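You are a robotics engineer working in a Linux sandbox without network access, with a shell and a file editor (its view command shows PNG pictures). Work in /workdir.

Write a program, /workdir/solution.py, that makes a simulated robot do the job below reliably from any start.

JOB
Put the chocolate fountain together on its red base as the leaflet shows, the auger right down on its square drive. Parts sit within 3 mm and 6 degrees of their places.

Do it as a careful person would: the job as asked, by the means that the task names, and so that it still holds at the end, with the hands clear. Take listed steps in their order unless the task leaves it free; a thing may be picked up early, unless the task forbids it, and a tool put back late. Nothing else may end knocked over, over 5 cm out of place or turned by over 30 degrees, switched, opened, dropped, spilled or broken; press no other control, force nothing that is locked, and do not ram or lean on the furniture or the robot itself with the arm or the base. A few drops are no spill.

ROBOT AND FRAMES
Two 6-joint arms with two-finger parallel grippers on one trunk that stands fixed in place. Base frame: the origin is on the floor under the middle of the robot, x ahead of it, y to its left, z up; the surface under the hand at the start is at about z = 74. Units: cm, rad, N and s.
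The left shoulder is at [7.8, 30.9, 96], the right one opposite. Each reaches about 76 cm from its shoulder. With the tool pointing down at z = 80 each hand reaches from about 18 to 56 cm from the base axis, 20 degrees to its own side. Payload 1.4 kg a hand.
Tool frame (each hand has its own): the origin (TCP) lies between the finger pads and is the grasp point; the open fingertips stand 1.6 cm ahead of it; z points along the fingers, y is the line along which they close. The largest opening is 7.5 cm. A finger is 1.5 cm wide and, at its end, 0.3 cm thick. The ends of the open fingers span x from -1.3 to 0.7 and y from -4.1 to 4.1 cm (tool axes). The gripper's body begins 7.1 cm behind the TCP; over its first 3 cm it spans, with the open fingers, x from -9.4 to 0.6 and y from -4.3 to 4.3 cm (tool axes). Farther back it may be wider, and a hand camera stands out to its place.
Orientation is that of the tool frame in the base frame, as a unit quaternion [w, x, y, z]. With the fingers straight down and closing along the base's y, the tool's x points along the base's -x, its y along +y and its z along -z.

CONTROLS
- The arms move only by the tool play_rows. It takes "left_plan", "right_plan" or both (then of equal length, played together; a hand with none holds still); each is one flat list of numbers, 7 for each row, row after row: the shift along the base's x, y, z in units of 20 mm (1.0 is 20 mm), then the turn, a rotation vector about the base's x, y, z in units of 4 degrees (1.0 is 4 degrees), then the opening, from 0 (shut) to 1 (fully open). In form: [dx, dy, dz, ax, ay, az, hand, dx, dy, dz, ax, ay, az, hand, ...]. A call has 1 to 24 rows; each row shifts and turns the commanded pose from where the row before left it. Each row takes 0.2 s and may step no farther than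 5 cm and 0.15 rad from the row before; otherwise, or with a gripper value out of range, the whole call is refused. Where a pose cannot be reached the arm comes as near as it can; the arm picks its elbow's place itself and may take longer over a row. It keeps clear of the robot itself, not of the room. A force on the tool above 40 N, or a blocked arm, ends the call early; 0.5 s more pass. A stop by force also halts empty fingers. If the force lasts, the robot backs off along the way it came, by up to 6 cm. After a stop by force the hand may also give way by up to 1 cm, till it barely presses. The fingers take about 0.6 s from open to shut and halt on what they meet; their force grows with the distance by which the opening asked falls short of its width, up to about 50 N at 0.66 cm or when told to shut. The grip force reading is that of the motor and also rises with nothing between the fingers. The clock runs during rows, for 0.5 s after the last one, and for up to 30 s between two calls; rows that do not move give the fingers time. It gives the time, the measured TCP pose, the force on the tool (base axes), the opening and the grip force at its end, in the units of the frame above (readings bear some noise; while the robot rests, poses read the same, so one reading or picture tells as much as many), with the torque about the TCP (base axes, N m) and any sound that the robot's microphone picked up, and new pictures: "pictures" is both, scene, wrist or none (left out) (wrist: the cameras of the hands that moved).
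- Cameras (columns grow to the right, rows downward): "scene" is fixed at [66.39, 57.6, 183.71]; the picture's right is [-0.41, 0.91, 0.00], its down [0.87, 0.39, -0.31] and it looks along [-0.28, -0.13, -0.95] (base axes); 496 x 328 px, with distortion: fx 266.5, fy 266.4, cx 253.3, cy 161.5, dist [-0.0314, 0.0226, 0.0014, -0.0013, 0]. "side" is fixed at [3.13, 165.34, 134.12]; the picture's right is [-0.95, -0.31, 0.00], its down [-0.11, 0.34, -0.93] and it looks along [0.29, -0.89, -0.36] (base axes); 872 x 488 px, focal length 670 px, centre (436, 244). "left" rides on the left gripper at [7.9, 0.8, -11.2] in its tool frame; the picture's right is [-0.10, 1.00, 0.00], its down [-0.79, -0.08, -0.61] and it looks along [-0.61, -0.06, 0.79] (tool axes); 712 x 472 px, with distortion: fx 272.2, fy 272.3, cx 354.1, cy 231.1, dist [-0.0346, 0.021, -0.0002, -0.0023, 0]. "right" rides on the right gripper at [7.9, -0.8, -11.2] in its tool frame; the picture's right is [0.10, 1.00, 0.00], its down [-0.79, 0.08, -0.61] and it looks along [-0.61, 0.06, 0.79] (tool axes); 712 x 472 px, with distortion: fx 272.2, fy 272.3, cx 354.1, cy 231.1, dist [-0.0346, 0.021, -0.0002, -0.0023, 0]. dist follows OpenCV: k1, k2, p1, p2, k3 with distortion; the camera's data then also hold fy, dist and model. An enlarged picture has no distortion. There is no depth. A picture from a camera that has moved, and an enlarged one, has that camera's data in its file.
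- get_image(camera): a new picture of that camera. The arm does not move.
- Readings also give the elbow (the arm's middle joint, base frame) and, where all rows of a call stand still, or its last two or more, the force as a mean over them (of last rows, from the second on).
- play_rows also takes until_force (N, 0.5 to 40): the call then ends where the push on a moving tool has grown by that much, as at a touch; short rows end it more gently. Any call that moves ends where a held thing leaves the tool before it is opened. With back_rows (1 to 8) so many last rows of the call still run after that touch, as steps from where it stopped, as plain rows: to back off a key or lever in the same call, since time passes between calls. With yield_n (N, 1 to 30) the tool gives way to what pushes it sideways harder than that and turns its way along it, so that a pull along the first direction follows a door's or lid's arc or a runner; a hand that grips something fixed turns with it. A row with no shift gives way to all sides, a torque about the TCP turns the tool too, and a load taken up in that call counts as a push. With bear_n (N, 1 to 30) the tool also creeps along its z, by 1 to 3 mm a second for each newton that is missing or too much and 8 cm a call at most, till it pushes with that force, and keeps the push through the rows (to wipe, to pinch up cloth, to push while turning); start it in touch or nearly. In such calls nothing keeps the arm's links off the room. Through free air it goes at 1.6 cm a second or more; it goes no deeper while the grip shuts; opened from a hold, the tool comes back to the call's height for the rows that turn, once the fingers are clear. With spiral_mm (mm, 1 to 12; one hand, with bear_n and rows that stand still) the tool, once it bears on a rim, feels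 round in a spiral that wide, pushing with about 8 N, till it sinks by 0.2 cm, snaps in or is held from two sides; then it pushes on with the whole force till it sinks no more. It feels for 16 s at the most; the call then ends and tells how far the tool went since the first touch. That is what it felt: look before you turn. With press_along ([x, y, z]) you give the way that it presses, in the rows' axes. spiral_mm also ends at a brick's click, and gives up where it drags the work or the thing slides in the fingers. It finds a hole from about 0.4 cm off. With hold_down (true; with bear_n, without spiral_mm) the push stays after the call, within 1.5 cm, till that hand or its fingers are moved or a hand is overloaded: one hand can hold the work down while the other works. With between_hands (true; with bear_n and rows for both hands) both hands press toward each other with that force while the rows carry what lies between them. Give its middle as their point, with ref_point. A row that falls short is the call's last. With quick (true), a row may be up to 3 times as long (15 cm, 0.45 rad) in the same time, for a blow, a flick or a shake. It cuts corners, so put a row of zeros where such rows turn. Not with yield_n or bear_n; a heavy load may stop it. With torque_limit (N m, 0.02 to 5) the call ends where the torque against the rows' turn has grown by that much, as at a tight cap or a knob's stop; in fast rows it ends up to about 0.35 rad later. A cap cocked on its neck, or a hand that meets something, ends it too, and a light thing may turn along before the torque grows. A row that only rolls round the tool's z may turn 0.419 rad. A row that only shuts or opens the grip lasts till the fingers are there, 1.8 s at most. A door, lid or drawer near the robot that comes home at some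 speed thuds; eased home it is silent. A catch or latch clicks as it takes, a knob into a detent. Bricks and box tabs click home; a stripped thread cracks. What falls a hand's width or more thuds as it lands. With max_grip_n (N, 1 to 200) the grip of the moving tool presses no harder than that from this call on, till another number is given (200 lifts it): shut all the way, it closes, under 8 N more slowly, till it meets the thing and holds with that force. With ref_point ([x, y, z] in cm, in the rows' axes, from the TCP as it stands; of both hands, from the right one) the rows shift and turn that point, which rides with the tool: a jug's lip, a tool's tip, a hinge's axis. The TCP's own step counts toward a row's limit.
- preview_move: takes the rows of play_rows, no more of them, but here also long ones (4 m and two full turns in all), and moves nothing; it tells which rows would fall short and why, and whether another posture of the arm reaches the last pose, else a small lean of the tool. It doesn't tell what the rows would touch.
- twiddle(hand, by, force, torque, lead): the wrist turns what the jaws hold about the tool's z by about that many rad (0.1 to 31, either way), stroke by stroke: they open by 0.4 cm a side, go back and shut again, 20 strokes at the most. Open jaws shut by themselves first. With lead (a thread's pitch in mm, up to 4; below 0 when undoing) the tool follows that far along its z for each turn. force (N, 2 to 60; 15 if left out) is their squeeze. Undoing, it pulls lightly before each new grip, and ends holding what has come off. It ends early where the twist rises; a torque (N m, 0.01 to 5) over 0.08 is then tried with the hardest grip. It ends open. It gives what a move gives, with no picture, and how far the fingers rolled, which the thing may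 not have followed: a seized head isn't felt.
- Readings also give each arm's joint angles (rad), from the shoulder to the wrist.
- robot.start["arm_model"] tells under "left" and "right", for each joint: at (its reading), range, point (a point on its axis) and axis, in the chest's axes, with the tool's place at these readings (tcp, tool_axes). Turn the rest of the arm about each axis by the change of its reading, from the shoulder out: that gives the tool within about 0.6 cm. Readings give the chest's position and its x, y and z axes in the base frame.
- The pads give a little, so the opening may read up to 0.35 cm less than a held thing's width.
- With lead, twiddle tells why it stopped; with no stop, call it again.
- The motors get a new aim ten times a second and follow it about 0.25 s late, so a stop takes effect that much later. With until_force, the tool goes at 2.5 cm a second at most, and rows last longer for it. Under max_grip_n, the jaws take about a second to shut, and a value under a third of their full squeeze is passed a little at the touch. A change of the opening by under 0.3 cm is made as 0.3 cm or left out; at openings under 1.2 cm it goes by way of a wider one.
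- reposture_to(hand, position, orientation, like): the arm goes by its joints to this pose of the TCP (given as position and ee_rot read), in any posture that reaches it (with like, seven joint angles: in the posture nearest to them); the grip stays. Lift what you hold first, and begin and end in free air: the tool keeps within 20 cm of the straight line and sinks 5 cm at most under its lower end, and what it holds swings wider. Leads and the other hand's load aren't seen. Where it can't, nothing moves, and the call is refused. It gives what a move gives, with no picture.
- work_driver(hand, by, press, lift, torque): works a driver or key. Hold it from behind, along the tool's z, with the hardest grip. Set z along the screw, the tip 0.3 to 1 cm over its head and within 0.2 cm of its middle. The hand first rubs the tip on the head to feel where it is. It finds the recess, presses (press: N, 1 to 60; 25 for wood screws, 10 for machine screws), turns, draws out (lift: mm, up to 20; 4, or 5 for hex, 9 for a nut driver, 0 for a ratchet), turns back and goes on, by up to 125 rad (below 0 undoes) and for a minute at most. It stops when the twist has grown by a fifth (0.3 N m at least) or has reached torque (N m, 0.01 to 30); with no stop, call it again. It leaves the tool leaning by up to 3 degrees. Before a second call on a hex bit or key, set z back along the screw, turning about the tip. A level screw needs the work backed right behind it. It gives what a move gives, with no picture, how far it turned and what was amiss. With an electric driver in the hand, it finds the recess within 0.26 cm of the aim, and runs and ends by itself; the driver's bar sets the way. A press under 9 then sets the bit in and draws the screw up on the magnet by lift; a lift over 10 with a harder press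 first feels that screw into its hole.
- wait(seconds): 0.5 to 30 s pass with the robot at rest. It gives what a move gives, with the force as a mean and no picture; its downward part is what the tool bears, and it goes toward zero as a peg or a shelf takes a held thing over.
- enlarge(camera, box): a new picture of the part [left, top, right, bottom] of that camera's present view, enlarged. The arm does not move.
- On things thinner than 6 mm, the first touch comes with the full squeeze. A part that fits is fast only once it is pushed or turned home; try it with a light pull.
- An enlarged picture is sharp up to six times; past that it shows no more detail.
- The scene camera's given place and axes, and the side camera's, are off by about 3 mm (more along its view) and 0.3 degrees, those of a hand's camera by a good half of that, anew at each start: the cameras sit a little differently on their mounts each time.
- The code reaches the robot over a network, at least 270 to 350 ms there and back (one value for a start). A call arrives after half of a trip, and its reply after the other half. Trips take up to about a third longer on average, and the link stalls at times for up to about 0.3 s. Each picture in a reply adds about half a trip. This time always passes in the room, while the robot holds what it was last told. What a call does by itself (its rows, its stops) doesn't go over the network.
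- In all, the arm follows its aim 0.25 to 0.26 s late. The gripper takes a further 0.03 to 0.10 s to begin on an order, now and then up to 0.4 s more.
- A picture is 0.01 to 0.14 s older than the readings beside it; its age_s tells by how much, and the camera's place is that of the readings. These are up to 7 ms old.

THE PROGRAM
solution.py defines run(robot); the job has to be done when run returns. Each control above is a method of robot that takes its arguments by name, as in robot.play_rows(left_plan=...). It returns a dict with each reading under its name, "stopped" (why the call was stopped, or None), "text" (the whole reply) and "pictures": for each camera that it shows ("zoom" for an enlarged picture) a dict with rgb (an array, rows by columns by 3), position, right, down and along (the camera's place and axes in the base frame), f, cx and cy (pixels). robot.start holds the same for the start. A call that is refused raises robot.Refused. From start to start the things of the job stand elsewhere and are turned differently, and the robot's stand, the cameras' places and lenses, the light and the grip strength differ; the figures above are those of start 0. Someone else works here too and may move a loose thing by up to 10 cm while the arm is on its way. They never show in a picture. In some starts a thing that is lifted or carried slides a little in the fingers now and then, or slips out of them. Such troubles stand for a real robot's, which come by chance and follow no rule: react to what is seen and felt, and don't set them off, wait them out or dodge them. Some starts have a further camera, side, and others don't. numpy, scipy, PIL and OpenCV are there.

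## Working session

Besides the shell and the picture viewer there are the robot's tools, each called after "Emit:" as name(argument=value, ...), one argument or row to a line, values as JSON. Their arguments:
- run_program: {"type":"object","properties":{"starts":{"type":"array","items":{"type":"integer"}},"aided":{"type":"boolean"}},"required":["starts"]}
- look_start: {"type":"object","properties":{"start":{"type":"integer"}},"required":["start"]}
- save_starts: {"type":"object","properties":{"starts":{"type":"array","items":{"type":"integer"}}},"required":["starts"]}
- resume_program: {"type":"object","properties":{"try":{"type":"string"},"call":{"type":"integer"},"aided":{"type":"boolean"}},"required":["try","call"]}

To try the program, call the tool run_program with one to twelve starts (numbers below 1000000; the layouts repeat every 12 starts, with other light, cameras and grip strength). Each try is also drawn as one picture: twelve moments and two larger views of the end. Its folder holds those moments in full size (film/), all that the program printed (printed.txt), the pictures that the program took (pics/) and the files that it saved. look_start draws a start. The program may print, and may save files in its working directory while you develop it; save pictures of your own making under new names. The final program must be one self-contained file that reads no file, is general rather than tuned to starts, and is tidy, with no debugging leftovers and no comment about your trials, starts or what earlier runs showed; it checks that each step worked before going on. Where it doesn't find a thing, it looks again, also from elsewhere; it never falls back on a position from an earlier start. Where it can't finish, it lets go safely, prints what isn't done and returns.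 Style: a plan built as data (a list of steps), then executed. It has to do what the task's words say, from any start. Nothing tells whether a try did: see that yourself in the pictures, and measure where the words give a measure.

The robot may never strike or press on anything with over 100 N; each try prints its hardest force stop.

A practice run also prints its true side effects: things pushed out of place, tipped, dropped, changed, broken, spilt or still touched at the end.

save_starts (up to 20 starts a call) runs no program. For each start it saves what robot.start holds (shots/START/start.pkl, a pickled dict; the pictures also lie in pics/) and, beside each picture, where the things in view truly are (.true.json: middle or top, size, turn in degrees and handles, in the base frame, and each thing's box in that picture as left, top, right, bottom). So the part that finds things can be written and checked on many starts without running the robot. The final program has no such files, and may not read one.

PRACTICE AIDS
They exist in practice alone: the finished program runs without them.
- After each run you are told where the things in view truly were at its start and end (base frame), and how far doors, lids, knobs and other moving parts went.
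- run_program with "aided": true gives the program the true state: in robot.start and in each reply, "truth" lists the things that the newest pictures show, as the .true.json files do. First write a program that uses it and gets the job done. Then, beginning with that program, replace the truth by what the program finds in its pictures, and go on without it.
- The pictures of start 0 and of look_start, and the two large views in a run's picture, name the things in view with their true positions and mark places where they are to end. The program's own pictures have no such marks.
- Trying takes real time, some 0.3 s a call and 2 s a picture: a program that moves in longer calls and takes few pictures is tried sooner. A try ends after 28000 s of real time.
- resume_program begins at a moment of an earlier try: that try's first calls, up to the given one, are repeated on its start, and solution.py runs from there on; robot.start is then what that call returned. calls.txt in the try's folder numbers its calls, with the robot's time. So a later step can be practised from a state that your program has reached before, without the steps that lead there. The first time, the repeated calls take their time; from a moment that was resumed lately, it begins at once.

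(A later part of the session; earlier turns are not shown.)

```bash
cd /workdir && cat src/a_geometry.py src/b_shapes.py src/c_vision.py
```

```text
from collections import namedtuple
from copy import copy
from functools import cached_property, partial
from itertools import product

import cv2
import numpy as np
from scipy.sparse.csgraph import dijkstra
from scipy.spatial import ConvexHull
from scipy.spatial.transform import Rotation

UP = np.array([0.0, 0.0, 1.0])
DEG = np.pi / 180
TABLE = 74.0


# ---------------------------------------------------------------- geometry

def unit(v):
    return v / np.maximum(np.linalg.norm(v, axis=-1, keepdims=True), 1e-12)


def rot(v):
    """Matrix of a rotation vector."""
    return cv2.Rodrigues(np.asarray(v, float))[0]


def rotvec(R):
    return Rotation.from_matrix(R).as_rotvec()


def swing(a, b):
    """The smallest rotation that takes direction a to direction b."""
    axis = np.cross(a, b)
    return rot(unit(axis) * np.arctan2(np.linalg.norm(axis), a @ b))


def wrap(angle, period=2 * np.pi):
    return (angle + period / 2) % period - period / 2


def pose(p=(0, 0, 0), R=None):
    T = np.eye(4)
    T[:3, 3] = p
    if R is not None:
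        T[:3, :3] = R
    return T


def inv(T):
    return pose(-T[:3, :3].T @ T[:3, 3], T[:3, :3].T)


def apply(T, points):
    return np.asarray(points, float) @ T[:3, :3].T + T[:3, 3]


def about(point, R):
    """The motion that turns by R about a point."""
    return pose(point - R @ point, R)


def shifted(T, by):
    T = np.array(T)
    T[..., :3, 3] += by
    return T


def spun(angles):
    """Turns about the z axis, as poses."""
    return np.array([pose(R=rot(angle * UP)) for angle in np.atleast_1d(angles)])


def twisted(twist, point):
    """The motion of a twist (a shift and a rotation vector) about a point."""
    return shifted(about(point, rot(twist[3:])), twist[:3])


def lever(point, pivot):
    """The matrix that restates a twist about a point as one about a pivot."""
    L = np.eye(6)
    L[:3, 3:] = np.cross(np.eye(3), pivot - point).T
    return L


def spread(shift=0.0, turn=0.0):
    """The covariance of a twist, from standard deviations in cm and degrees."""
    return np.diag(np.r_[np.broadcast_to(shift, 3), np.broadcast_to(turn, 3) * DEG] ** 2)


def lean(T):
    """Angle between the z axis of a pose and the vertical."""
    return np.arccos(np.clip(T[2, 2], -1, 1))


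def yaw(T):
    return np.arctan2(T[1, 0] - T[0, 1], T[0, 0] + T[1, 1])


# ------------------------------------------------------------------ shapes

class Shape:
    """A turned part: a closed profile of (radius, height, shows an edge)."""

    def __init__(self, profile):
        table = np.array(profile, float)
        self.r, self.z, self.crease = table[:, 0], table[:, 1], table[:, 2] > 0
        self.dr, self.dz = np.roll(self.r, -1) - self.r, np.roll(self.z, -1) - self.z
        self.radius, self.height = self.r.max(), self.z.max()

    def edges(self, eye, step):
        """Points and tangents of the rings and outlines that an eye might see."""
        points, tangents = [], []
        for r, z in zip(self.r[self.crease], self.z[self.crease]):
            a = np.linspace(0, 2 * np.pi, max(12, int(2 * np.pi * r / step)), endpoint=False)
            points.append(np.c_[r * np.cos(a), r * np.sin(a), np.full(len(a), z)])
            tangents.append(np.c_[-np.sin(a), np.cos(a), 0 * a])
        off_axis, bearing = max(np.hypot(eye[0], eye[1]), 1e-6), np.arctan2(eye[1], eye[0])
        for r, z, dr, dz in zip(self.r, self.z, self.dr, self.dz):
            cosine = (dz * r - dr * (z - eye[2])) / (dz * off_axis) if dz > 0 else 2
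            count = int(round(np.hypot(dr, dz) / step))
            if abs(cosine) < 1 and count:
                share = (np.arange(count)[:, None] + 0.5) / count
                for a in bearing + np.array([-1, 1]) * np.arccos(cosine):
                    line = np.array([dr * np.cos(a), dr * np.sin(a), dz])
                    points.append([r * np.cos(a), r * np.sin(a), z] + share * line)
                    tangents.append(np.tile(unit(line), (count, 1)))
        return np.vstack(points), np.vstack(tangents)

    def hides(self, eye, points):
        """Which points the part covers, as seen from the eye."""
        hidden = np.zeros(len(points), bool)
        way = unit(eye - points)
        reach = np.linalg.norm(eye - points, axis=1)
        middle = np.array([0, 0, self.height / 2]) - points
        along = np.clip((middle * way).sum(1), 0, reach)
        near = (np.linalg.norm(middle - along[:, None] * way, axis=1)
                < np.hypot(self.radius, self.height / 2) + 0.1)
        q, d, reach = points[near], way[near], reach[near, None]
        dd, qd, qq = ((u[:, :2] * v[:, :2]).sum(1)[:, None] for u, v in ((d, d), (q, d), (q, q)))
        level = self.dz * self.r - self.dr * self.z
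        u, v = level + self.dr * q[:, 2:], self.dr * d[:, 2:]
        a, b, c = self.dz ** 2 * dd - v * v, self.dz ** 2 * qd - u * v, self.dz ** 2 * qq - u * u
        a = np.where(abs(a) < 1e-12, 1e-12, a)
        square = b * b - a * c
        root = np.sqrt(np.maximum(square, 0))
        for t in ((-b - root) / a, (-b + root) / a):
            r, z = np.sqrt(np.maximum(dd * t * t + 2 * qd * t + qq, 0)), q[:, 2:] + t * d[:, 2:]
            share = (((r - self.r) * self.dr + (z - self.z) * self.dz)
                     / (self.dr ** 2 + self.dz ** 2))
            hidden[near] |= ((square > -1e-9) & (t > 0.06) & (t < reach) & (share >= 0)
                             & (share <= 1)
                             & (abs(self.dz * r - self.dr * z - level) < 1e-3)).any(1)
        return hidden

    def distance(self, points):
        r = np.hypot(points[:, :1], points[:, 1:2]) - self.r
        z = points[:, 2:] - self.z
        share = np.clip((r * self.dr + z * self.dz) / (self.dr ** 2 + self.dz ** 2), 0, 1)
        return np.hypot(r - share * self.dr, z - share * self.dz).min(1)


class Solid:
    """A convex body, given by its corners."""

    def __init__(self, corners):
        self.planes = ConvexHull(corners).equations + [0, 0, 0, 0.02]

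    def hides(self, eye, points):
        start = self.planes[:, :3] @ eye + self.planes[:, 3]
        slope = (points - eye) @ self.planes[:, :3].T
        share = -start / np.where(abs(slope) < 1e-9, 1e-9, slope)
        enter = np.where(slope < 0, share, 0).max(1)
        leave = np.where(slope >= 0, share, 1).min(1)
        return np.maximum(enter, 0) < np.minimum(leave, 1)

    def distance(self, points):
        return (points @ self.planes[:, :3].T + self.planes[:, 3]).max(1)


class Post(Solid):
    """A post with four sides, through levels of (half length, half width, height)."""

    def __init__(self, levels):
        rings = np.array([[(x, y, z), (-x, y, z), (-x, -y, z), (x, -y, z)] for x, y, z in levels])
        super().__init__(rings.reshape(-1, 3))
        self.lines = [*zip(rings.reshape(-1, 3), np.roll(rings, 1, 1).reshape(-1, 3)),
                      *zip(rings[:-1].reshape(-1, 3), rings[1:].reshape(-1, 3))]
        self.radius, self.height = np.hypot(*rings[0, 0, :2]), rings[-1, 0, 2]

    def edges(self, eye, step):
        points, tangents = [], []
        for a, b in self.lines:
            count = int(round(np.linalg.norm(b - a) / step))
            points.append(a + (np.arange(count)[:, None] + 0.5) / max(count, 1) * (b - a))
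            tangents.append(np.tile(unit(b - a), (count, 1)))
        return np.vstack(points), np.vstack(tangents)


class Flight:
    """The winding blade of a screw."""

    def __init__(self, radius, bottom, pitch, turns, thickness):
        self.radius, self.bottom, self.pitch = radius, bottom, pitch
        self.turns, self.thickness = turns, thickness
        self.height = bottom + pitch * turns

    def edges(self, eye, step):
        turn = np.linspace(0, self.turns, int(2 * np.pi * self.radius * self.turns / step / 2))
        a = 2 * np.pi * turn
        rim = np.c_[self.radius * np.cos(a), self.radius * np.sin(a),
                    self.bottom + self.pitch * turn]
        way = unit(np.c_[-rim[:, 1], rim[:, 0], np.full(len(a), self.pitch / 2 / np.pi)])
        return (np.vstack([rim + self.thickness / 2 * UP, rim - self.thickness / 2 * UP]),
                np.vstack([way, way]))

    def hides(self, eye, points):
        q = points[:, None] + unit(eye - points)[:, None] * np.arange(0.08, 4, 0.12)[:, None]
        rise = (q[..., 2] - self.bottom) / self.pitch
        off = wrap(rise - np.arctan2(q[..., 1], q[..., 0]) / (2 * np.pi), 1)
        return ((np.hypot(q[..., 0], q[..., 1]) < self.radius - 0.02)
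                & (abs(off) * self.pitch < 0.42 * self.thickness)
                & (rise - off > 0) & (rise - off < self.turns)).any(1)


class Balls:
    """Some balls that stand for an arm."""

    def __init__(self, centres, radii):
        self.centres, self.radii = centres, radii

    def hides(self, eye, points):
        way, out = unit(points - eye), self.centres - eye
        along = way @ out.T
        return (((out ** 2).sum(1) - along ** 2 < self.radii ** 2) & (along > 0)
                & (along < np.linalg.norm(points - eye, axis=1)[:, None])).any(1)


class Group:
    """Several shapes as one."""

    def __init__(self, *pieces):
        self.pieces = pieces
        self.radius = max(piece.radius for piece in pieces)
        self.height = max(piece.height for piece in pieces)

    def edges(self, eye, step):
        return [np.vstack(both) for both in zip(*(p.edges(eye, step) for p in self.pieces))]

    def hides(self, eye, points):
        return np.any([piece.hides(eye, points) for piece in self.pieces], 0)


def tier(rim, collar, bulge):
    return Shape([(rim - 0.3, 0, 0), (rim, 0, 1), (rim - 0.2, 0.5, 1),
                  ((rim + collar) / 2, bulge, 0), (collar, 2.0, 1), (collar, 3.2, 1),
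                  (collar - 0.3, 3.2, 1), (collar - 0.3, 1.7, 0)])


SHAPES = {
    "base": Shape([(0, 0, 0), (7.3, 0, 0), (7.3, 0.4, 0), (7.65, 0.5, 0), (7.65, 1.0, 0),
                   (6.65, 6.1, 0), (6.45, 6.65, 0), (6.0, 6.95, 0), (5.6, 7.0, 1),
                   (0.75, 7.0, 1), (0.75, 8.55, 0), (0.6, 8.7, 0), (0, 8.7, 0)]),
    "bowl": Shape([(0.8, 0, 0), (5.25, 0, 1), (8.97, 2.85, 1), (8.97, 4.1, 1), (8.62, 4.1, 1),
                   (8.62, 2.72, 1), (5.2, 0.4, 1), (1.65, 0.4, 1), (1.65, 1.65, 1),
                   (1.5, 1.8, 1), (0.8, 1.8, 1)]),
    "tower": Shape([(1.85, 0, 0), (2.4, 0, 1), (2.4, 5.6, 1), (2.15, 5.7, 0), (2.15, 8.75, 1),
                    (1.9, 8.85, 0), (1.9, 11.8, 1), (1.65, 11.9, 0), (1.65, 15.3, 0),
                    (1.58, 15.4, 1), (1.44, 15.4, 1), (1.44, 1.8, 0), (1.75, 1.6, 0)]),
    "large": tier(6.7, 2.55, 1.6),
    "middle": tier(5.5, 2.3, 1.37),
    "small": tier(4.3, 2.05, 1.2),
    "crown": Shape([(1.75, 0, 0), (2.05, 0, 1), (2.05, 1.1, 1), (2.7, 2.7, 1), (2.45, 2.7, 1),
                    (1.25, 1.5, 1), (1.25, 1.1, 0), (1.75, 1.1, 0)]),
    "auger": Group(Post([(0.8, 0.8, 0), (0.8, 0.8, 1.45)]),
                   Shape([(0, 1.45, 0), (1.0, 1.45, 1), (1.0, 1.75, 1), (0.52, 1.75, 0),
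                          (0.52, 16.3, 0), (0.44, 16.4, 1), (0, 16.4, 0)]),
                   Flight(1.2, 2.4, 2.1, 5, 0.2)),
    "drive": Post([(0.4, 0.4, 0.05), (0.4, 0.4, 1.0), (0.16, 0.16, 1.48)]),
    "board": Post([(9.93, 3.43, 0.95), (9.93, 3.43, 1.0)]),
}

# The room that each thing takes up; the base's includes its knob, wherever that points.
BULK = {
    **SHAPES,
    "base": Shape([(0, 0, 0), (7.7, 0, 0), (9.2, 2, 0), (9.2, 4.6, 0), (6.2, 7, 0), (0.75, 7, 0),
                   (0.75, 8.7, 0), (0, 8.7, 0)]),
    "auger": Shape([(0, 0, 0), (1.2, 0, 0), (1.2, 13, 0), (0.52, 13, 0), (0.52, 16.4, 0),
                    (0, 16.4, 0)]),
    "board": Post([(10, 3.5, 0), (10, 3.5, 1.0), (7, 1.8, 2.6)]),
}


# ------------------------------------------------------------------ vision

def gripper_solids(width):
    """The pieces of a gripper that block its camera's view, in the tool's frame."""
    half = width / 2
    corners = [(0.8, 0.45, 1.75), (-0.9, 0.45, 1.75), (0.8, 2.65, -5.9), (-6.5, 2.65, -5.9)]
    fingers = [Solid([(x, side * (half + y), z) for x, thick, z in corners for y in (-0.08, thick)])
               for side in (-1, 1)]
    body = Solid([(x, y, z) for x in (-9.4, 0.8) for y in (-5, 5) for z in (-20, -5.85)])
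    rail = Solid([(x, y, z) for x in (-9.4, 0.8) for y in (-half - 2.7, half + 2.7)
                  for z in (-7.5, -5.85)])
    return fingers + [body, rail]


def camera_pose(picture):
    axes = np.array([picture["right"], picture["down"], picture["along"]], float).T
    return pose(picture["position"], Rotation.from_matrix(axes).as_matrix())


class View:
    """A picture without distortion, with the camera's pose and what rides in front of it."""

    BINS = 8

    def __init__(self, picture):
        self.pose, self.riders = camera_pose(picture), []
        self.f = float(picture["f"])
        self.centre = np.array([picture["cx"], picture["cy"]], float) - 0.5
        image = picture["rgb"].astype(np.float32)
        self.size = np.array(image.shape[1::-1])
        valid = np.ones(image.shape[:2], np.float32)
        if picture.get("dist") is not None:
            (cx, cy), f = self.centre, self.f
            source = np.array([[f, 0, cx], [0, picture.get("fy", f), cy], [0, 0, 1]])
            target = np.array([[f, 0, cx], [0, f, cy], [0, 0, 1]])
            maps = cv2.initUndistortRectifyMap(source, np.array(picture["dist"], float), None,
                                               target, tuple(map(int, self.size)), cv2.CV_32FC1)
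            image = cv2.remap(image, *maps, cv2.INTER_CUBIC, borderMode=cv2.BORDER_REPLICATE)
            valid = cv2.remap(valid, *maps, cv2.INTER_LINEAR)
        self.valid = cv2.erode((valid > 0.9).astype(np.uint8), np.ones((5, 5), np.uint8),
                               borderValue=0) > 0
        self.image = cv2.GaussianBlur(16 * np.sqrt(np.clip(image, 0, 255) + 12), (0, 0), 0.6)
        across = np.linalg.norm(self.image[:, 2:] - self.image[:, :-2], axis=2)
        self.grain = 1.2 + 0.75 * float(np.percentile(across, 40))

    @property
    def eye(self):
        return self.pose[:3, 3]

    def project(self, points):
        q = (np.asarray(points, float) - self.eye) @ self.pose[:3, :3]
        return self.centre + self.f * q[..., :2] / np.maximum(q[..., 2:], 1e-3)

    def shows(self, pixels):
        at = np.round(np.clip(pixels, 0, self.size - 1)).astype(int)
        return self.valid[at[..., 1], at[..., 0]]

    def plain(self, points, others):
        """Which points are in the picture and covered by none of some placed parts."""
        keep = self.shows(self.project(points)) & ((points - self.eye) @ self.pose[:3, 2] > 1)
        for shape, T in [*others, *((s, self.pose @ T) for s, T in self.riders)]:
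            if keep.any():
                back = inv(T)
                keep[keep] = ~shape.hides(apply(back, self.eye), apply(back, points[keep]))
        return keep

    def tints(self, points):
        """Which points show the table's green, and which the brown of wood."""
        at = np.round(np.clip(self.project(points), 0, self.size - 1)).astype(int)
        red, green, blue = np.moveaxis(self.image[at[..., 1], at[..., 0]], -1, 0)
        return (green > red + 1) & (green > blue + 1), (red > green + 8) & (green > blue + 8)

    def bins(self, normals):
        angles = np.arctan2(normals[:, 1], normals[:, 0])
        return np.round(angles / np.pi * self.BINS).astype(int) % self.BINS

    @cached_property
    def edge_maps(self):
        """For each direction, how clearly an edge runs across it at each pixel (0 to 1)."""
        smooth = cv2.GaussianBlur(self.image, (0, 0), 0.8)
        gx, gy = (cv2.Sobel(smooth, -1, *order) / 4 for order in ((1, 0), (0, 1)))
        xx, xy, yy = (gx * gx).sum(2), (gx * gy).sum(2), (gy * gy).sum(2)
        angles = (np.arange(self.BINS) * np.pi / self.BINS).astype(np.float32)
        power = [np.sqrt(np.maximum(c * c * xx + 2 * c * s * xy + s * s * yy, 0))
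                 for c, s in zip(np.cos(angles), np.sin(angles))]
        maps = []
        for k in range(self.BINS):
            clear = np.maximum(power[k] - 1.6 * power[(k + self.BINS // 2) % self.BINS], 0)
            clear = clear * clear / (clear * clear + (2 * self.grain) ** 2) * self.valid
            maps.append(cv2.GaussianBlur(clear.astype(np.float32), (0, 0), 0.9))
        return np.array(maps)

    @cached_property
    def loose_maps(self):
        """The same, forgiving a pixel's error."""
        return np.array([cv2.dilate(plane, np.ones((3, 3), np.uint8)) for plane in self.edge_maps])

    def find_edges(self, pixels, normals, reach):
        """Offsets and weights of the edges along each normal."""
        steps = np.arange(-reach - 1.5, reach + 1.6, 0.5)
        tangents = normals[:, ::-1] * [1, -1]
        line = pixels[:, None] + steps[None, :, None] * normals[:, None]
        profile = sum(cv2.remap(self.image, (line + k * tangents[:, None]).astype(np.float32),
                                None, cv2.INTER_LINEAR, borderMode=cv2.BORDER_REPLICATE)
                      for k in (-1.3, 0, 1.3)) / 3
        slope = np.linalg.norm(profile[:, 3:] - profile[:, :-3], axis=2)
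        left, mid, right = slope[:, :-2], slope[:, 1:-1], slope[:, 2:]
        peak = (mid > left) & (mid >= right)
        offsets = (steps[1:-4] + 0.75
                   + 0.25 * (left - right) / np.minimum(left + right - 2 * mid, -1e-6) * peak)
        return offsets, peak * mid ** 3 / (mid ** 3 + (1.6 * self.grain) ** 3)


def outline(view, parts, others=(), most=600):
    """Points and tangents of those edges of some placed parts that are in plain view."""
    points, tangents = [], []
    for shape, T in parts:
        eye = apply(inv(T), view.eye)
        distance = np.linalg.norm(eye - [0, 0, shape.height / 2])
        p, t = shape.edges(eye, max(0.04, 3 * distance / view.f))
        points.append(apply(T, p))
        tangents.append(t @ T[:3, :3].T)
    points, tangents = np.vstack(points), np.vstack(tangents)
    keep = np.flatnonzero(view.shows(view.project(points)))
    keep = keep[::1 + len(keep) // (2 * most)]
    keep = keep[view.plain(points[keep], [*parts, *others])]
    return points[keep], tangents[keep]


def in_picture(view, points, tangents):
    """Pixels and normals of an outline."""
    pixels = view.project(points)
    return pixels, unit(view.project(points + 0.01 * tangents) - pixels)[:, ::-1] * [1, -1]


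def best_shifts(view, pixels, normals, reach, count):
    """The picture shifts under which an outline lies best on the picture's edges."""
    side = 2 * reach + 1
    total = np.zeros((side, side), np.float32)
    for (x, y), k in zip(np.round(pixels).astype(int) - reach, view.bins(normals)):
        patch = view.edge_maps[k, max(y, 0):max(y + side, 0), max(x, 0):max(x + side, 0)]
        top, left = max(-y, 0), max(-x, 0)
        total[top:top + patch.shape[0], left:left + patch.shape[1]] += patch
    ys, xs = np.nonzero(total >= cv2.dilate(total, np.ones((5, 5), np.uint8)))
    order = np.argsort(-total[ys, xs])[:count]
    return [(total[ys[i], xs[i]] / len(pixels), np.array([xs[i], ys[i]]) - reach) for i in order]


class Fit:
    """The rigid motion that lays the edges of some placed parts on a picture's edges.

    The motion is a twist about the first part's origin, and the prior is its covariance.
    Support is the share of the outline that the picture bears out.
    """

    FEWEST = 15

    def __init__(self, view, parts, prior, others=()):
        self.view, self.start, self.others = view, list(parts), list(others)
        self.pivot = self.start[0][1][:3, 3]
        self.prior = self.doubt = prior + 1e-10 * np.eye(6)
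        self.stiffness = np.linalg.inv(self.prior)
        self.twist, self.support, self.count = np.zeros(6), 0.0, 0

    @property
    def motion(self):
        return twisted(self.twist, self.pivot)

    @property
    def parts(self):
        motion = self.motion
        return [(shape, motion @ T) for shape, T in self.start]

    @property
    def pose(self):
        return self.motion @ self.start[0][1]

    @property
    def merit(self):
        surprise = self.twist @ self.stiffness @ self.twist
        return self.support * min(1, self.count / 40) - 0.003 * surprise

    def slopes(self, points):
        """Derivative of each point's pixel by the twist."""
        view = self.view
        q = (points - view.eye) @ view.pose[:3, :3]
        by_shift = view.f / q[:, 2, None, None] * (
            view.pose[:3, :2].T - (q[:, :2] / q[:, 2:])[:, :, None] * view.pose[:3, 2])
        arm = points - self.pivot - self.twist[:3]
        return np.concatenate([by_shift, np.cross(arm[:, None], by_shift)], 2)

    def pull(self, points, normals, pixels, weigh):
        """Move the outline toward the edges that weigh() chooses beside some pixels."""
        own = apply(inv(self.motion), points)
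        for _ in range(4):
            moved = apply(self.motion, own)
            gap, weight = weigh(((pixels - self.view.project(moved)) * normals).sum(1))
            slope = np.einsum("ni,nij->nj", normals, self.slopes(moved))
            weighted = slope.T * weight * min(1.0, 120 / len(points))
            self.doubt = np.linalg.inv(weighted @ slope + self.stiffness)
            self.twist = self.twist + self.doubt @ (weighted @ gap - self.stiffness @ self.twist)

    def refine(self, widths=(2.5, 1.6, 1.0, 0.7)):
        for width in widths:
            points, tangents = outline(self.view, self.parts, self.others)
            self.count, self.support = len(points), 0.0
            if self.count < self.FEWEST:
                break
            pixels, normals = in_picture(self.view, points, tangents)
            offsets, strength = self.view.find_edges(pixels, normals, np.ceil(2.5 * width))

            def weigh(moved):
                gaps = offsets + moved[:, None]
                liking = strength * np.exp(-0.5 * (gaps / width) ** 2)
                best = np.arange(len(gaps)), liking.argmax(1)
                self.support = float(liking[best].mean())
                return gaps[best], liking[best] / width ** 2

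            self.pull(points, normals, pixels, weigh)
        return self

    def search(self, tries=3):
        """Look for the parts all over the prior's spread, then refine."""
        view, seeds = self.view, []
        points, _ = outline(view, self.parts, self.others, most=150)
        if len(points) < self.FEWEST:
            return self
        slope = self.slopes(points)
        middle = slope.mean(0)
        scatter = middle @ self.prior @ middle.T
        reach = int(np.clip(3 * np.sqrt(np.linalg.eigvalsh(scatter)[-1]), 3, 150))
        gain = self.prior @ middle.T @ np.linalg.inv(scatter + 1e-6 * np.eye(2))
        values, vectors = np.linalg.eigh(self.prior - gain @ middle @ self.prior)
        root = vectors * np.sqrt(np.maximum(values, 0))
        _, blur, ways = np.linalg.svd(slope.reshape(-1, 6) @ root / np.sqrt(len(points)),
                                      full_matrices=False)
        ranges = [np.linspace(-2, 2, 2 * int(min(most, b / 1.2)) + 1) * (b >= 1.2)
                  for b, most in zip(blur, (4, 2))]
        for a, b in product(*ranges):
            self.twist = root @ (a * ways[0] + b * ways[1])
            points, tangents = outline(view, self.parts, self.others, most=150)
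            if len(points) >= self.FEWEST:
                pixels, normals = in_picture(view, points, tangents)
                seeds += [(score, self.twist, points, normals, pixels + shift)
                          for score, shift in best_shifts(view, pixels, normals, reach, 2)]
        self.twist = np.zeros(6)
        best = copy(self).refine()
        for _, twist, *outlined in sorted(seeds, key=lambda seed: -seed[0])[:tries]:
            trial = copy(self)
            trial.twist = twist
            trial.pull(*outlined, lambda gap: (gap, np.full(len(gap), 0.2)))
            best = max(best, trial.refine(), key=lambda fit: fit.merit)
        return best


def scan(view, parts, centre, reach):
    """Slide some parts over the table near a point: (score, shift) of each patch's best place."""
    distance = np.linalg.norm(view.eye - [*centre[:2], TABLE])
    patches = int(np.ceil(2 * reach / (0.12 * distance)))
    half = reach / patches
    ticks = np.linspace(-half, half, int(2 * half * view.f / (3 * distance)) + 2)
    offsets = np.array([(x, y, 0) for x in ticks for y in ticks])
    found = []
    for middle in product(np.linspace(half - reach, reach - half, patches), repeat=2):
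        shift = np.r_[centre[:2] + middle - parts[0][1][:2, 3], 0]
        points, tangents = outline(view, [(s, shifted(T, shift)) for s, T in parts], most=70)
        if len(points) >= Fit.FEWEST:
            bins = view.bins(in_picture(view, points, tangents)[1])
            at = np.clip(view.project(points + offsets[:, None]) + 0.5, 0, view.size - 1).astype(int)
            scores = view.loose_maps[bins, at[..., 1], at[..., 0]].sum(1) / (len(points) + 5)
            found.append((scores.max(), shift + offsets[scores.argmax()]))
    return found


def scan_for_board(view, centre, reach):
    """(score, pose) of the places where a board's worth of wood has green all round it."""
    ticks = np.arange(-reach, reach, 0.8)
    spots = np.array([(*centre[:2] + way, TABLE) for way in product(ticks, ticks)])
    spots = spots[view.tints(spots + UP)[1] & view.shows(view.project(spots))][:, None]
    inside = [(x, y, 1) for x in np.linspace(-9, 9, 7) for y in (-2.6, 2.6)]
    around = [(x, y, 0) for x, y in [*product((-8, -3, 3, 8), (-4.9, 4.9)),
                                     *product((-11.4, 11.4), (-2, 2))]]
    found = []
    for turn in spun(np.arange(0, 180, 4) * DEG) if len(spots) else ():
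        scores = (view.tints(spots + apply(turn, inside))[1].mean(1)
                  * view.tints(spots + apply(turn, around))[0].mean(1))
        if scores.max() > 0.35:
            found.append((scores.max(), shifted(turn, spots[scores.argmax(), 0])))
    return found
```

```bash
cd /workdir && cat src/d_chain.py src/d_plan.py src/e_arm.py src/f_planner.py
```

```text
# -------------------------------------------------------------- kinematics

JOINTS = [0, 1, 3, 4, 5, 6]


def turn_about(axis, angles):
    return Rotation.from_rotvec(np.multiply.outer(angles, np.eye(3)[axis])).as_matrix()


class Chain:
    """An arm's nominal geometry: a yaw, three pitches, a wrist yaw and a roll."""

    STRAIGHT = np.array([0, 0, np.pi / 2, 0, np.pi / 2, 0])

    def __init__(self, start, side):
        model = start["arm_model"][side]
        at, points, axes = (np.array(model[k], float)[JOINTS] for k in ("at", "point", "axis"))
        self.limits = np.array(model["range"], float)[JOINTS].T
        link = pose(start["chest position"], np.array(start["chest axes"]).T)
        for i in range(6):
            step = about(points[i], rot(unit(axes[i]) * (self.STRAIGHT[i] - at[i])))
            points[i], axes[i] = apply(link, points[i]), link[:3, :3] @ axes[i]
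            link = link @ step
        tool = link @ pose(model["tcp"], np.array(model["tool_axes"]).T)
        wrist = np.array([points[4, 0], points[0, 1], points[5, 2]])
        self.signs = np.sign(axes[np.arange(6), [2, 1, 1, 1, 2, 0]])
        self.hub = np.array([*points[0, :2], points[1, 2]])
        self.links = np.diff([self.hub, *points[1:4], wrist], axis=0) * [1, 0, 1]
        self.square = np.round(tool[:3, :3])
        self.grip = self.square.T @ (tool[:3, 3] - wrist)

    def frames(self, q):
        """Tool poses, and each joint's point and axis, for rows of joint angles."""
        a = (np.atleast_2d(q) - self.STRAIGHT) * self.signs
        R = turn_about(2, a[:, 0])
        points, axes = [np.tile(self.hub, (len(a), 1))], [R[:, :, 2]]
        for i, axis in zip((1, 2, 3, 4), (1, 1, 1, 2)):
            points.append(points[-1] + R @ self.links[i - 1])
            axes.append(R[:, :, axis])
            R = R @ turn_about(axis, a[:, i])
        points.append(points[-1])
        axes.append(R[:, :, 0])
        R = R @ turn_about(0, a[:, 5]) @ self.square
        T = np.tile(np.eye(4), (len(a), 1, 1))
        T[:, :3, :3], T[:, :3, 3] = R, points[-1] + R @ self.grip
        return T, np.stack(points, 1), np.stack(axes, 1) * self.signs[:, None]

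    def forward(self, q):
        return self.frames(q)[0][0]

    def jacobian(self, q):
        T, points, axes = (part[0] for part in self.frames(q))
        return np.vstack([np.cross(axes, T[:3, 3] - points).T, axes.T])

    def inverse(self, T):
        """Joint angles for rows of tool poses, and by how much the arm could stretch more."""
        T = np.reshape(T, (-1, 4, 4))
        wrist = T[:, :3, 3] - T[:, :3, :3] @ self.grip - self.hub
        swivel = np.arctan2(wrist[:, 1], wrist[:, 0])
        M = turn_about(2, -swivel) @ T[:, :3, :3] @ self.square.T
        pitch, side = np.arctan2(-M[:, 2, 0], M[:, 0, 0]), np.arcsin(np.clip(M[:, 1, 0], -1, 1))
        roll = np.arctan2(-M[:, 1, 2], M[:, 1, 1])
        shoulder, upper, fore, hand = self.links[:, 0] - 1j * self.links[:, 2]
        span = (np.hypot(wrist[:, 0], wrist[:, 1]) - 1j * wrist[:, 2]
                - shoulder - hand * np.exp(1j * pitch))
        cosine = (abs(span) ** 2 + abs(upper) ** 2 - abs(fore) ** 2) / (2 * abs(span) * abs(upper))
        lift = np.angle(span / upper) - np.arccos(np.clip(cosine, -1, 1))
        bend = np.angle((span - upper * np.exp(1j * lift)) / fore)
        a = wrap(np.c_[swivel, lift, bend - lift, pitch - bend, side, roll])
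        return a * self.signs + self.STRAIGHT, abs(upper) + abs(fore) - abs(span)


def tool_axes(heading, tilt):
    """Fingers down, then tipped toward the heading; the camera sits on the other side."""
    return rot(heading * UP) @ rot([0, -tilt, 0]) @ np.diag([-1.0, 1, -1])


# ---------------------------------------------------------------- the plan

# A grip: the height on the part's axis, the point of the finger that goes there, the part's
# width at that height, and the hand's tilts from the axis (degrees), the most favoured first.
Grip = namedtuple("Grip", "height touch width tilts")
CORNER, PAD = (0.7, 0, 1.6), (-0.2, 0, 0.5)

# A step: the part, what it goes on, the height of its foot over the base's when it is home and
# at the narrow places on the way down (with the leeway there), the ways to hold it, and ways to
# pinch it with the very fingertips that will do for sliding it nearer; for a square fit, the
# turns to try (degrees).
Step = namedtuple("Step", "part onto seat gates grips pinches twists", defaults=[(), ()])

PLAN = [
    Step("bowl", "base", 7.0, [(10.0, 0.13)],
         [Grip(0.65, CORNER, 3.3, (38, 44, 30, 50, 20, 56))]),
    Step("auger", "bowl", 8.8, [(10.0, 0.12)],
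         [Grip(14.9, PAD, 1.04, (32, 25, 40, 15, 48, 56, 5, 70))],
         twists=(0, 0, 0, 7, -7, 0, 15, -15, 23, -23, 31, -31, 39, -39)),
    Step("tower", "bowl", 7.4, [(25.2, 0.35), (8.8, 0.13)],
         [Grip(10.6, PAD, 3.8, (45, 51, 38, 57, 65, 75))]),
    Step("large", "tower", 11.3, [(25.2, 0.4), (14.5, 0.1)],
         [Grip(2.25, CORNER, 5.1, (54, 58, 45, 30, 15))]),
    Step("middle", "tower", 14.45, [(25.2, 0.4), (17.55, 0.1)],
         [Grip(2.25, CORNER, 4.6, (45, 52, 38, 58, 25, 10))]),
    Step("small", "tower", 17.5, [(25.2, 0.4), (21.1, 0.1)],
         [Grip(2.25, CORNER, 4.1, (45, 52, 38, 56, 60, 25, 10))]),
    Step("crown", "tower", 21.7, [(25.2, 0.4), (22.8, 0.1)],
         [Grip(2.7, PAD, 5.4, (42, 48, 34, 54, 22, 10))],
         [Grip(2.7, (0.2 - 0.5 * short, 0, 1.3 + 0.87 * short), 5.4, (56, 60))
          for short in (0, 0.6, 1.2, 1.6, 2.0)]),
]


# ------------------------------------------------------------------ one arm

class Setback(Exception):
    """A step did not work and has to be looked at again."""


class Lost(Setback):
    """A thing is not where it was."""

    def __init__(self, name):
        super().__init__(f"the {name} is lost from sight")
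        self.name = name


def hand_balls(width):
    """Balls (x, y, z, radius) that stand for a hand, in the tool's frame."""
    finger = [(0.38, 0.15, 1.28, 0.32), (-0.45, 0.15, 1.28, 0.32), (0.3, 0.3, 0.3, 0.4),
              (-0.9, 0.3, 0.3, 0.4), (0.1, 0.5, -1, 0.6), (-1.4, 0.5, -1, 0.6),
              (-0.1, 0.8, -2.5, 0.8), (-2.2, 0.8, -2.5, 0.8),
              *((x, 1.1, -4.3, 1.1) for x in (-0.4, -2.2, -4)),
              *((x, 1.2, -6.5, 1.3) for x in (-0.6, -3, -5.5, -8))]
    return np.array([*((x, side * (width / 2 + y), z, r) for x, y, z, r in finger for side in (-1, 1)),
                     *((x, y, -8.2, 1.15) for x in np.linspace(-8.4, -0.4, 7) for y in (-1, 1)),
                     *((x, y, -8.4, 1.5) for x in (-8, -4.4, -0.8) for y in (-3.2, 3.2)),
                     (-8, 0, -10.5, 2.2), (-4.4, 0, -10.8, 3.3), (-4.4, 0, -13.8, 3.2),
                     (0.5, 0, -12.2, 1.2), (3, 0, -12.2, 1.2), (5.5, 0, -12.2, 1.4),
                     (8.7, 0, -12.1, 1.75)])


class Arm:
    """One arm: its readings, what the pictures have shown of its errors, and its moves.

    The errors are a twist of its stand, each joint's zero and backlash, a twist of the hand
    and a further one that drifts as the arm moves.
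    """

    STAND, ZERO, LASH, HAND, DRIFT = (slice(6 * i, 6 * i + 6) for i in range(5))
    ERRORS = 30
    WIDEST, CLOSE = 7.5, 2.0

    def __init__(self, robot, side):
        self.robot, self.side, self.chain = robot, side, Chain(robot.start, side)
        self.errors = np.zeros(self.ERRORS)
        self.errors[self.LASH] = np.array([0.1, 0.1, 0.03, 0.03, 0.06, 0.03]) * DEG
        self.friction = np.array([4.0, 15, 13, 12, 11, 9]) / 1000
        self.sag, self.slack = np.zeros(6), np.zeros(6)
        self.q, self.width = self.reading(robot.start)
        self.aim, self.opening, self.travel = self.q, self.WIDEST, 0.0
        self.mount = inv(self.chain.forward(self.q)) @ camera_pose(robot.start["pictures"][side])
        self.load, self.hold, self.grip, self.margin = None, None, None, 2 * self.CLOSE

    @property
    def held(self):
        """Where the held part is."""
        return self.tool @ self.hold

    def carry(self, T, pace=0.7, learn=True):
        """Bring the held part to a pose."""
        self.move(T @ inv(self.hold), pace, learn)

    @property
    def burden(self):
        return (BULK[self.load], self.hold) if self.load else None

    def reading(self, reply):
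        """The joint angles, made finer with the tool's pose, and the fingers' gap."""
        w, *xyz = reply[self.side + "_ee_rot"]
        q = np.array(reply[self.side + "_joint angles"], float)[JOINTS]
        T, scale = self.chain.forward(q), np.array([1, 1, 1, 20, 20, 20])
        miss = np.r_[reply[self.side + "_position"] - T[:3, 3],
                     rotvec(Rotation.from_quat([*xyz, w]).as_matrix() @ T[:3, :3].T)] * scale
        J = self.chain.jacobian(q) * scale[:, None]
        return q + np.linalg.solve(J.T @ J + 30 * np.eye(6), J.T @ miss), reply[self.side + "_width"]

    def first_doubt(self):
        """Covariance of the errors: turns of some degrees that shift the tool but little."""
        doubt = np.zeros((self.ERRORS, self.ERRORS))
        for part, block in ((self.STAND, spread(1.5, 1.5)),
                            (self.ZERO, np.eye(6) * (2.5 * DEG) ** 2),
                            (self.LASH, np.eye(6) * (0.06 * DEG) ** 2),
                            (self.HAND, spread(0.25, 0.4)), (self.DRIFT, DRIFT)):
            doubt[part, part] = block
        H = self.slopes(self.tool[:3, 3])[:3]
        return doubt - doubt @ H.T @ np.linalg.solve(H @ doubt @ H.T + 0.8 * np.eye(3), H @ doubt)

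    def ends(self):
        return (twisted(self.errors[self.STAND], self.chain.hub),
                twisted(self.errors[self.HAND] + self.errors[self.DRIFT], np.zeros(3)))

    @property
    def angles(self):
        """The joint angles less the backlash."""
        return self.q - self.errors[self.LASH] * self.slack

    @property
    def tool(self):
        """Where the tool truly is."""
        stand, hand = self.ends()
        return stand @ self.chain.forward(self.angles + self.errors[self.ZERO]) @ hand

    def slopes(self, pivot):
        """How the tool's true pose, as a twist about a pivot, changes with the errors."""
        tool = self.tool
        to_pivot = lever(tool[:3, 3], pivot)
        joints = to_pivot @ self.chain.jacobian(self.angles + self.errors[self.ZERO])
        hand = to_pivot @ np.kron(np.eye(2), tool[:3, :3])
        return np.hstack([lever(self.chain.hub, pivot), joints, -joints * self.slack, hand, hand])

    def solve(self, tools):
        """Joint angles for true tool poses, and how much farther the arm could stretch."""
        stand, hand = self.ends()
        q, stretch = self.chain.inverse(inv(stand) @ tools @ inv(hand))
        return q - self.errors[self.ZERO], stretch

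    def balls(self, tools, width):
        """Centres and radii of the balls that stand for the hand and the arm at some poses."""
        hand = hand_balls(width)
        _, points, axes = self.chain.frames(self.solve(tools)[0] + self.errors[self.ZERO])
        elbow, pitch, wrist = points[:, 2], points[:, 3], points[:, 4]
        links = [wrist, wrist + 6.5 * axes[:, 4] * self.chain.signs[4],
                 *(pitch + share * (elbow - pitch) for share in np.linspace(0, 1, 6))]
        return (np.concatenate([hand[:, :3] @ tools[:, :3, :3].swapaxes(1, 2) + tools[:, None, :3, 3],
                                apply(self.ends()[0], np.stack(links, 1))], 1),
                np.r_[hand[:, 3], np.full(len(links), 4.3)])

    def line(self, start, goal, pace, turn=0.1):
        """Tool poses from one to another, round the shoulder, slow at both ends."""
        hub, places, tilts = self.chain.hub, [], []
        for T in (start, goal):
            x, y, z = T[:3, 3] - hub
            bearing, heading = np.arctan2(y, x), np.arctan2(-T[0, 1], T[1, 1])
            places.append([bearing, np.hypot(x, y), z, bearing + wrap(heading - bearing)])
            tilts.append(rot(-heading * UP) @ T[:3, :3])
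        first, change = np.array(places[0]), np.subtract(places[1], places[0])
        tip = rotvec(tilts[1] @ tilts[0].T)
        length = np.linalg.norm([change[0] * max(first[1], places[1][1]), *change[1:3]])
        count = int(np.ceil(max(length / pace, np.hypot(change[3], np.linalg.norm(tip)) / turn, 0.1)))
        steps = np.r_[0.4, 0.8, np.ones(count - 1), 0.7, 0.35] if count > 1 else np.ones(1)
        path = []
        for share in np.cumsum(steps) / steps.sum():
            bearing, radius, z, heading = first + share * change
            path.append(pose(hub + [radius * np.cos(bearing), radius * np.sin(bearing), z],
                             rot(heading * UP) @ rot(share * tip) @ tilts[0]))

    def follow(self, path, learn=True):
        """Go through true tool poses, leading each joint by its friction and backlash."""
        at, aim, way, aims = self.angles, self.aim, np.zeros(6), []
        for target in np.clip(self.solve(path)[0], *self.chain.limits):
            moves = abs(target - at) > LEAST_STEP
            way, at = np.where(moves, np.sign(target - at), way), np.where(moves, target, at)
            lead = self.sag + way * (self.friction + self.errors[self.LASH])
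            aim = np.where(moves, target + lead, aim)
            aims.append(aim)
        self.play(aims)
        if learn:
            short = np.clip(at - self.angles, -0.012, 0.012) * abs(way)
            self.sag = self.sag + 0.35 * short
            self.friction = np.clip(self.friction + 0.15 * short * way, 0.002, 0.03)

    def play(self, aims):
        """Send rows that command the joints to each aim in turn."""
        last, rows = self.chain.forward(self.aim), []
        for T in self.chain.frames(np.array(aims))[0]:
            row = np.r_[(T[:3, 3] - last[:3, 3]) / 2, rotvec(T[:3, :3] @ last[:3, :3].T) / (4 * DEG)]
            count = 1 + int(max(np.linalg.norm(row[:3]) / 2.4, np.linalg.norm(row[3:]) / 2.1))
            rows += [[*(row / count), self.opening / self.WIDEST]] * count
            last = T
        self.aim = aims[-1]
        for chunk in np.array_split(np.array(rows), 1 + (len(rows) - 1) // 24):
            reply = self.robot.play_rows(**{self.side + "_plan": chunk.ravel().tolist()})
            self.take(reply)
            if reply["stopped"]:
                self.aim = self.q
            if self.load and self.width < self.grip.width - 0.9:
                dropped, self.load = self.load, None
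                raise Lost(dropped)
            if reply["stopped"]:
                raise Setback(f"the {self.side} arm was {reply['stopped']}")

    def take(self, reply):
        q, self.width = self.reading(reply)
        self.slack = np.clip(self.slack + (q - self.q) / (0.12 * DEG), -1, 1)
        self.travel += float(np.linalg.norm(q - self.q))
        self.q = q

    def move(self, goal, pace=2.5, learn=True):
        self.follow(self.line(self.tool, goal, pace), learn)

    def settle(self, goal, within, point=(0, 0, 0), pace=1.0, tries=4):
        """Move till a point of the tool is within (sideways, up) of its goal; tells if it moved."""
        for count in range(tries):
            miss = apply(goal, point) - apply(self.tool, point)
            askew = np.linalg.norm(rotvec(goal[:3, :3] @ self.tool[:3, :3].T))
            if np.hypot(*miss[:2]) < within[0] and abs(miss[2]) < within[1] and askew < 1.2 * DEG:
                return count > 0
            self.move(goal, pace)
        return True

    def relax(self):
        """Stop pushing on whatever the hand touches."""
        self.play([self.q + self.sag + np.clip(self.aim - self.q - self.sag, -0.5 * self.friction,
                                               0.5 * self.friction)])

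    def open_to(self, width):
        self.opening = float(np.clip(width, 0, self.WIDEST))
        self.play([self.aim] * 2)


DRIFT = spread(0.08, 0.12)
LEAST_STEP = np.array([0.7, 1.5, 1.5, 2, 2, 4]) / 1000


# ---------------------------------------------------------------- planning

TURNS = np.arange(36) * 10 * DEG
OPENING = 2.2
COLUMN = Shape([(0, 0, 0), (6, 0, 0), (6, 14, 0), (0, 14, 0)])
ROBOT = [(Post([(12, 52, 0), (12, 52, 7)]), pose([3.7, 0, 82.4])),
         (COLUMN, pose([6, 30, 88])), (COLUMN, pose([6, -30, 88]))]

Choice = namedtuple("Choice", "cost arm grasp grip")


def backed(tools, share=1.0):
    """Tool poses drawn up and a little back, clear of what lay between the fingers."""
    return shifted(tools, share * (6 * UP - tools[..., :3, 2] * [1.5, 1.5, 0]))


def seat_of(step, poses):
    """Where a part is to end."""
    guide = "drive" if step.part == "auger" and "drive" in poses else "base"
    return pose([*poses[step.onto][:2, 3], poses["base"][2, 3] + step.seat],
                rot(yaw(poses[guide]) * UP))


def rise_of(step, T, poses):
    """How far a part has to be lifted from a pose to come free."""
    on_base = np.hypot(*(T[:2, 3] - poses["base"][:2, 3])) < 2
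    return max(2.6, on_base * (poses["base"][2, 3] + step.gates[0][0] + 1.3 - T[2, 3]))


def grasps_of(step):
    """Tool poses in the part's frame, by kind and turn; each kind's cost and grip."""
    kinds = [(grip, tilt) for grip in step.grips for tilt in grip.tilts]
    first = np.array([pose([0, 0, grip.height], tool_axes(0, tilt * DEG)) @ pose(np.negative(grip.touch))
                      for grip, tilt in kinds])
    return spun(TURNS) @ first[:, None], 0.25 * np.arange(len(kinds)), [grip for grip, _ in kinds]


def room(arm, tools, width, poses, close=(), load=None):
    """The least gap that each tool pose leaves: to the things, and to the table and close things."""
    centres, radii = arm.balls(tools, width)
    if load is not None:
        shape, hold = load
        rims = np.vstack([spun(TURNS[::2])[:, :3, :3] @ (r, 0, z) for r, z in zip(shape.r, shape.z) if r])
        points = apply(hold, rims) @ tools[:, :3, :3].swapaxes(1, 2) + tools[:, None, :3, 3]
        centres, radii = np.concatenate([centres, points], 1), np.r_[radii, np.full(len(rims), 0.1)]
    gaps = np.array([np.full(len(tools), 9.0), (centres[..., 2] - radii).min(1) - TABLE])
    for name, shape, T in [*((n, BULK[n], T) for n, T in poses.items()), *((None, *r) for r in ROBOT)]:
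        own = apply(inv(T), centres)
        near = (np.hypot(own[..., 0], own[..., 1]) - radii < shape.radius + 5) & (
            abs(own[..., 2] - shape.height / 2) - radii < shape.height / 2 + 5)
        gap = np.full(near.shape, 9.0)
        gap[near] = shape.distance(own[near])
        kind = int(name in close)
        gaps[kind] = np.minimum(gaps[kind], (gap - radii).min(1))
    return gaps


def strain(arm, tools):
    """The cost of the arm's postures; infinite where it cannot take them."""
    q, stretch = arm.solve(tools)
    leeway = np.minimum(q - arm.chain.limits[0], arm.chain.limits[1] - q).min(1)
    cost = (0.8 / np.maximum(stretch, 0.1) + 0.1 / np.maximum(leeway, 0.01)
            + 0.6 * (q[:, 4] - np.pi / 2) ** 2 + 0.2 * q[:, 5] ** 2)
    return np.where((stretch > 0.15) & (leeway > 0.05), cost, np.inf)


def handling(arm, step, T, tools, width, poses):
    """The cost of taking or leaving a part at a pose with each of some tool poses."""
    rise = rise_of(step, T, poses)
    others = {name: P for name, P in poses.items() if name != step.part}
    ways = [(backed(tools, share), {**others, step.part: T}) for share in (0, 0.5, 1)]
    ways += [(shifted(tools, share * rise * UP), others) for share in (0.5, 1)]
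    cost = np.max([strain(arm, way) for way, _ in ways], 0)
    cost[abs(tools[:, 2, 1]) > 0.1] = np.inf
    crowding = np.zeros(len(tools))
    for way, things in ways:
        free = np.isfinite(cost + crowding)
        if free.any():
            wide, tight = room(arm, way[free], min(width + OPENING, arm.WIDEST), things, [step.part])
            crowding[free] = np.maximum(crowding[free], np.where(
                (wide > 0.5) & (tight > 0), 0.6 * np.maximum(2.2 - wide, 0) ** 2, np.inf))
    return cost + crowding


def grasp_costs(arm, step, T, poses, wanted=None):
    """The cost of handling a part at a pose, by kind of grasp and turn."""
    grasps, _, grips = grasps_of(step)
    costs = np.full(grasps.shape[:2], np.inf)
    for grip in step.grips:
        kinds = np.array([g is grip for g in grips]) & (True if wanted is None else wanted)
        if kinds.any():
            costs[kinds] = handling(arm, step, T, (T @ grasps[kinds]).reshape(-1, 4, 4), grip.width,
                                    poses).reshape(-1, len(TURNS))
    return costs


def cheapest(arm, step, costs):
    grasps, liking, grips = grasps_of(step)
    costs = costs + liking[:, None]
    kind, turn = np.unravel_index(costs.argmin(), costs.shape)
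    return Choice(costs[kind, turn], arm, grasps[kind, turn], grips[kind])


def seating_costs(arm, step, poses):
    """The cost of putting a part in its place, by the grasp that holds it."""
    costs = grasp_costs(arm, step, seat_of(step, poses), poses)
    period = len(TURNS) // 4 if step.part == "auger" and "drive" in poses else 1
    return np.min([np.roll(costs, k, 1) for k in range(0, len(TURNS), period)], 0)


def direct_way(step, T, poses, seating):
    """The best grasp that takes a part from a pose straight to its place."""
    return min((cheapest(arm, step, costs + grasp_costs(arm, step, T, poses, np.isfinite(costs).any(1)))
                for arm, costs in seating.items()), key=lambda choice: choice.cost)


def free_spots(step, poses, ground, spots):
    """Those spots that lie on the table's known ground and leave a part clear of other things."""
    radius = BULK[step.part].radius
    spots = spots[ground.distance(spots) < 0.5 - min(radius, 3.5)]
    for name, T in poses.items():
        for height in (0.5, 2, 4) if name != step.part else ():
            spots = spots[BULK[name].distance(apply(inv(T), spots + height * UP)) > radius + 2]
            spots = spots[np.hypot(*(spots - T[:3, 3])[:, :2].T) > radius + 2]
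    return spots


def way_round(arms, step, poses, later, ground):
    """The best grasp and spot for first moving a part to where it can be taken later on."""
    T = poses[step.part]
    seating = {arm: seating_costs(arm, step, later) for arm in arms}
    taking = {arm: grasp_costs(arm, step, T, poses) for arm in arms}
    able = [arm for arm in arms if np.isfinite(taking[arm]).any()]
    placing = [arm for arm in arms if np.isfinite(seating[arm]).any()]
    best = Choice(np.inf, None, None, None), None
    if not able or not placing:
        return best
    spots = free_spots(step, poses, ground, np.array(
        [(x, y, TABLE) for x in np.arange(20, 80, 3.0) for y in np.arange(-60, 90, 3.0)]))
    awkward = sum(np.min([np.maximum(abs(np.hypot(*(spots - arm.chain.hub)[:, :2].T) - 48) - 10, 0)
                          for arm in group], 0) for group in (able, placing))
    order = np.argsort(awkward + 0.15 * np.linalg.norm(spots - T[:3, 3], axis=1))
    for rank, spot in enumerate(spots[order][:60]):
        if rank >= 12 and best[0].cost < np.inf:
            break
        onward = direct_way(step, pose(spot), later, seating).cost
        for arm in able if onward < best[0].cost else ():
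            leaving = grasp_costs(arm, step, pose(spot), poses, np.isfinite(taking[arm]).any(1))
            choice = cheapest(arm, step, taking[arm] + leaving.min(1)[:, None] + onward)
            if choice.cost < best[0].cost:
                best = choice, pose(spot)
    return best


def way_nearer(arms, step, poses, ground):
    """The best pinch and spot for sliding a part to where a proper grasp reaches it."""
    T, pinching = poses[step.part], step._replace(grips=step.pinches)
    best = Choice(np.inf, None, None, None), None
    ring = np.vstack([spun(TURNS[::2])[:, :3, 0] * length for length in (2.5, 4.5, 7)])
    for arm in arms if step.pinches and lean(T) < 0.1 else ():
        taking = grasp_costs(arm, pinching, T, poses)
        kinds = np.isfinite(taking).any(1)
        for spot in free_spots(step, poses, ground, T[:3, 3] + ring) if kinds.any() else ():
            onward = min(cheapest(a, step, grasp_costs(a, step, pose(spot), poses)).cost for a in arms)
            if onward < best[0].cost:
                way = [shifted(T, share * (spot - T[:3, 3])) for share in (0.5, 1)]
                costs = np.max([grasp_costs(arm, pinching, P, poses, kinds) for P in way], 0)
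                choice = cheapest(arm, pinching, np.maximum(taking, costs) + onward)
                if choice.cost < best[0].cost:
                    best = choice, way[-1]
    return best


def waypoints(arm, ends):
    """Poses that a way between two others might pass: above them, and scattered round them."""
    hub, chance, tools = arm.chain.hub, np.random.default_rng(0), []
    for T in ends:
        out = (T[:3, 3] - hub) * [1, 1, 0]
        for radius, height in product((99, 60, 50, 40), np.arange(T[2, 3] + 3, 122, 3)):
            inward = out * min(0, radius / np.linalg.norm(out) - 1)
            tools.append(shifted(T, (height - T[2, 3]) * UP + inward))
        for size in np.linspace(0.2, 1, 70):
            swivel, turn, tip, far, high = size * chance.uniform(-1, 1, 5)
            R = rot(0.8 * turn * UP) @ T[:3, :3] @ rot([0, 0.5 * tip, 0])
            point = T[:3, 3] + unit(out) * 7 * (far - size) + (14 * size + 12 * high) * UP
            tools.append(about(hub, rot(0.5 * swivel * UP)) @ pose(point, R))
    return np.array(tools)


def route(arm, goal, poses):
    """A short path of tool poses that keeps the arm and its load clear of the things."""
    ends = np.array([arm.tool, goal])

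    def gaps(tools):
        wide, low = room(arm, tools, arm.width, poses, load=arm.burden)
        return np.minimum(wide, low + 0.5)

    def free(tools, margin):
        away = np.linalg.norm(tools[:, None, :3, 3] - ends[:, :3, 3], axis=2)
        need = np.minimum((at_ends - 0.3 + 0.06 * margin * away).min(1), margin)
        return (np.isfinite(strain(arm, tools)) | (away.min(1) < 2.5)) & (gaps(tools) >= need)

    at_ends, passes = gaps(ends), waypoints(arm, ends)
    for margin in arm.margin * np.array([1, 0.7, 0.45]):
        nodes = np.vstack([ends, passes[free(passes, margin)]])
        places = np.c_[nodes[:, :3, 3], 6 * nodes[:, :3, :3].reshape(-1, 9)]
        lengths, lines = np.linalg.norm(places[:, None] - places, axis=2) + 4, {}
        while len(lines) < 250:
            way, before = [1], dijkstra(lengths, indices=0, return_predecessors=True)[1]
            while way[0] > 0:
                way.insert(0, before[way[0]])
            if way[0] < 0:
                break
            legs = list(zip(way, way[1:]))
            for a, b in set(legs) - set(lines):
                lines[a, b] = arm.line(nodes[a], nodes[b], 2.8, 0.12)
                if not free(lines[a, b], margin).all():
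                    lengths[a, b] = lengths[b, a] = 0
            if all(lengths[leg] for leg in legs):
                return np.vstack([lines[leg] for leg in legs])
    raise Setback(f"the {arm.side} arm finds no free way")
```

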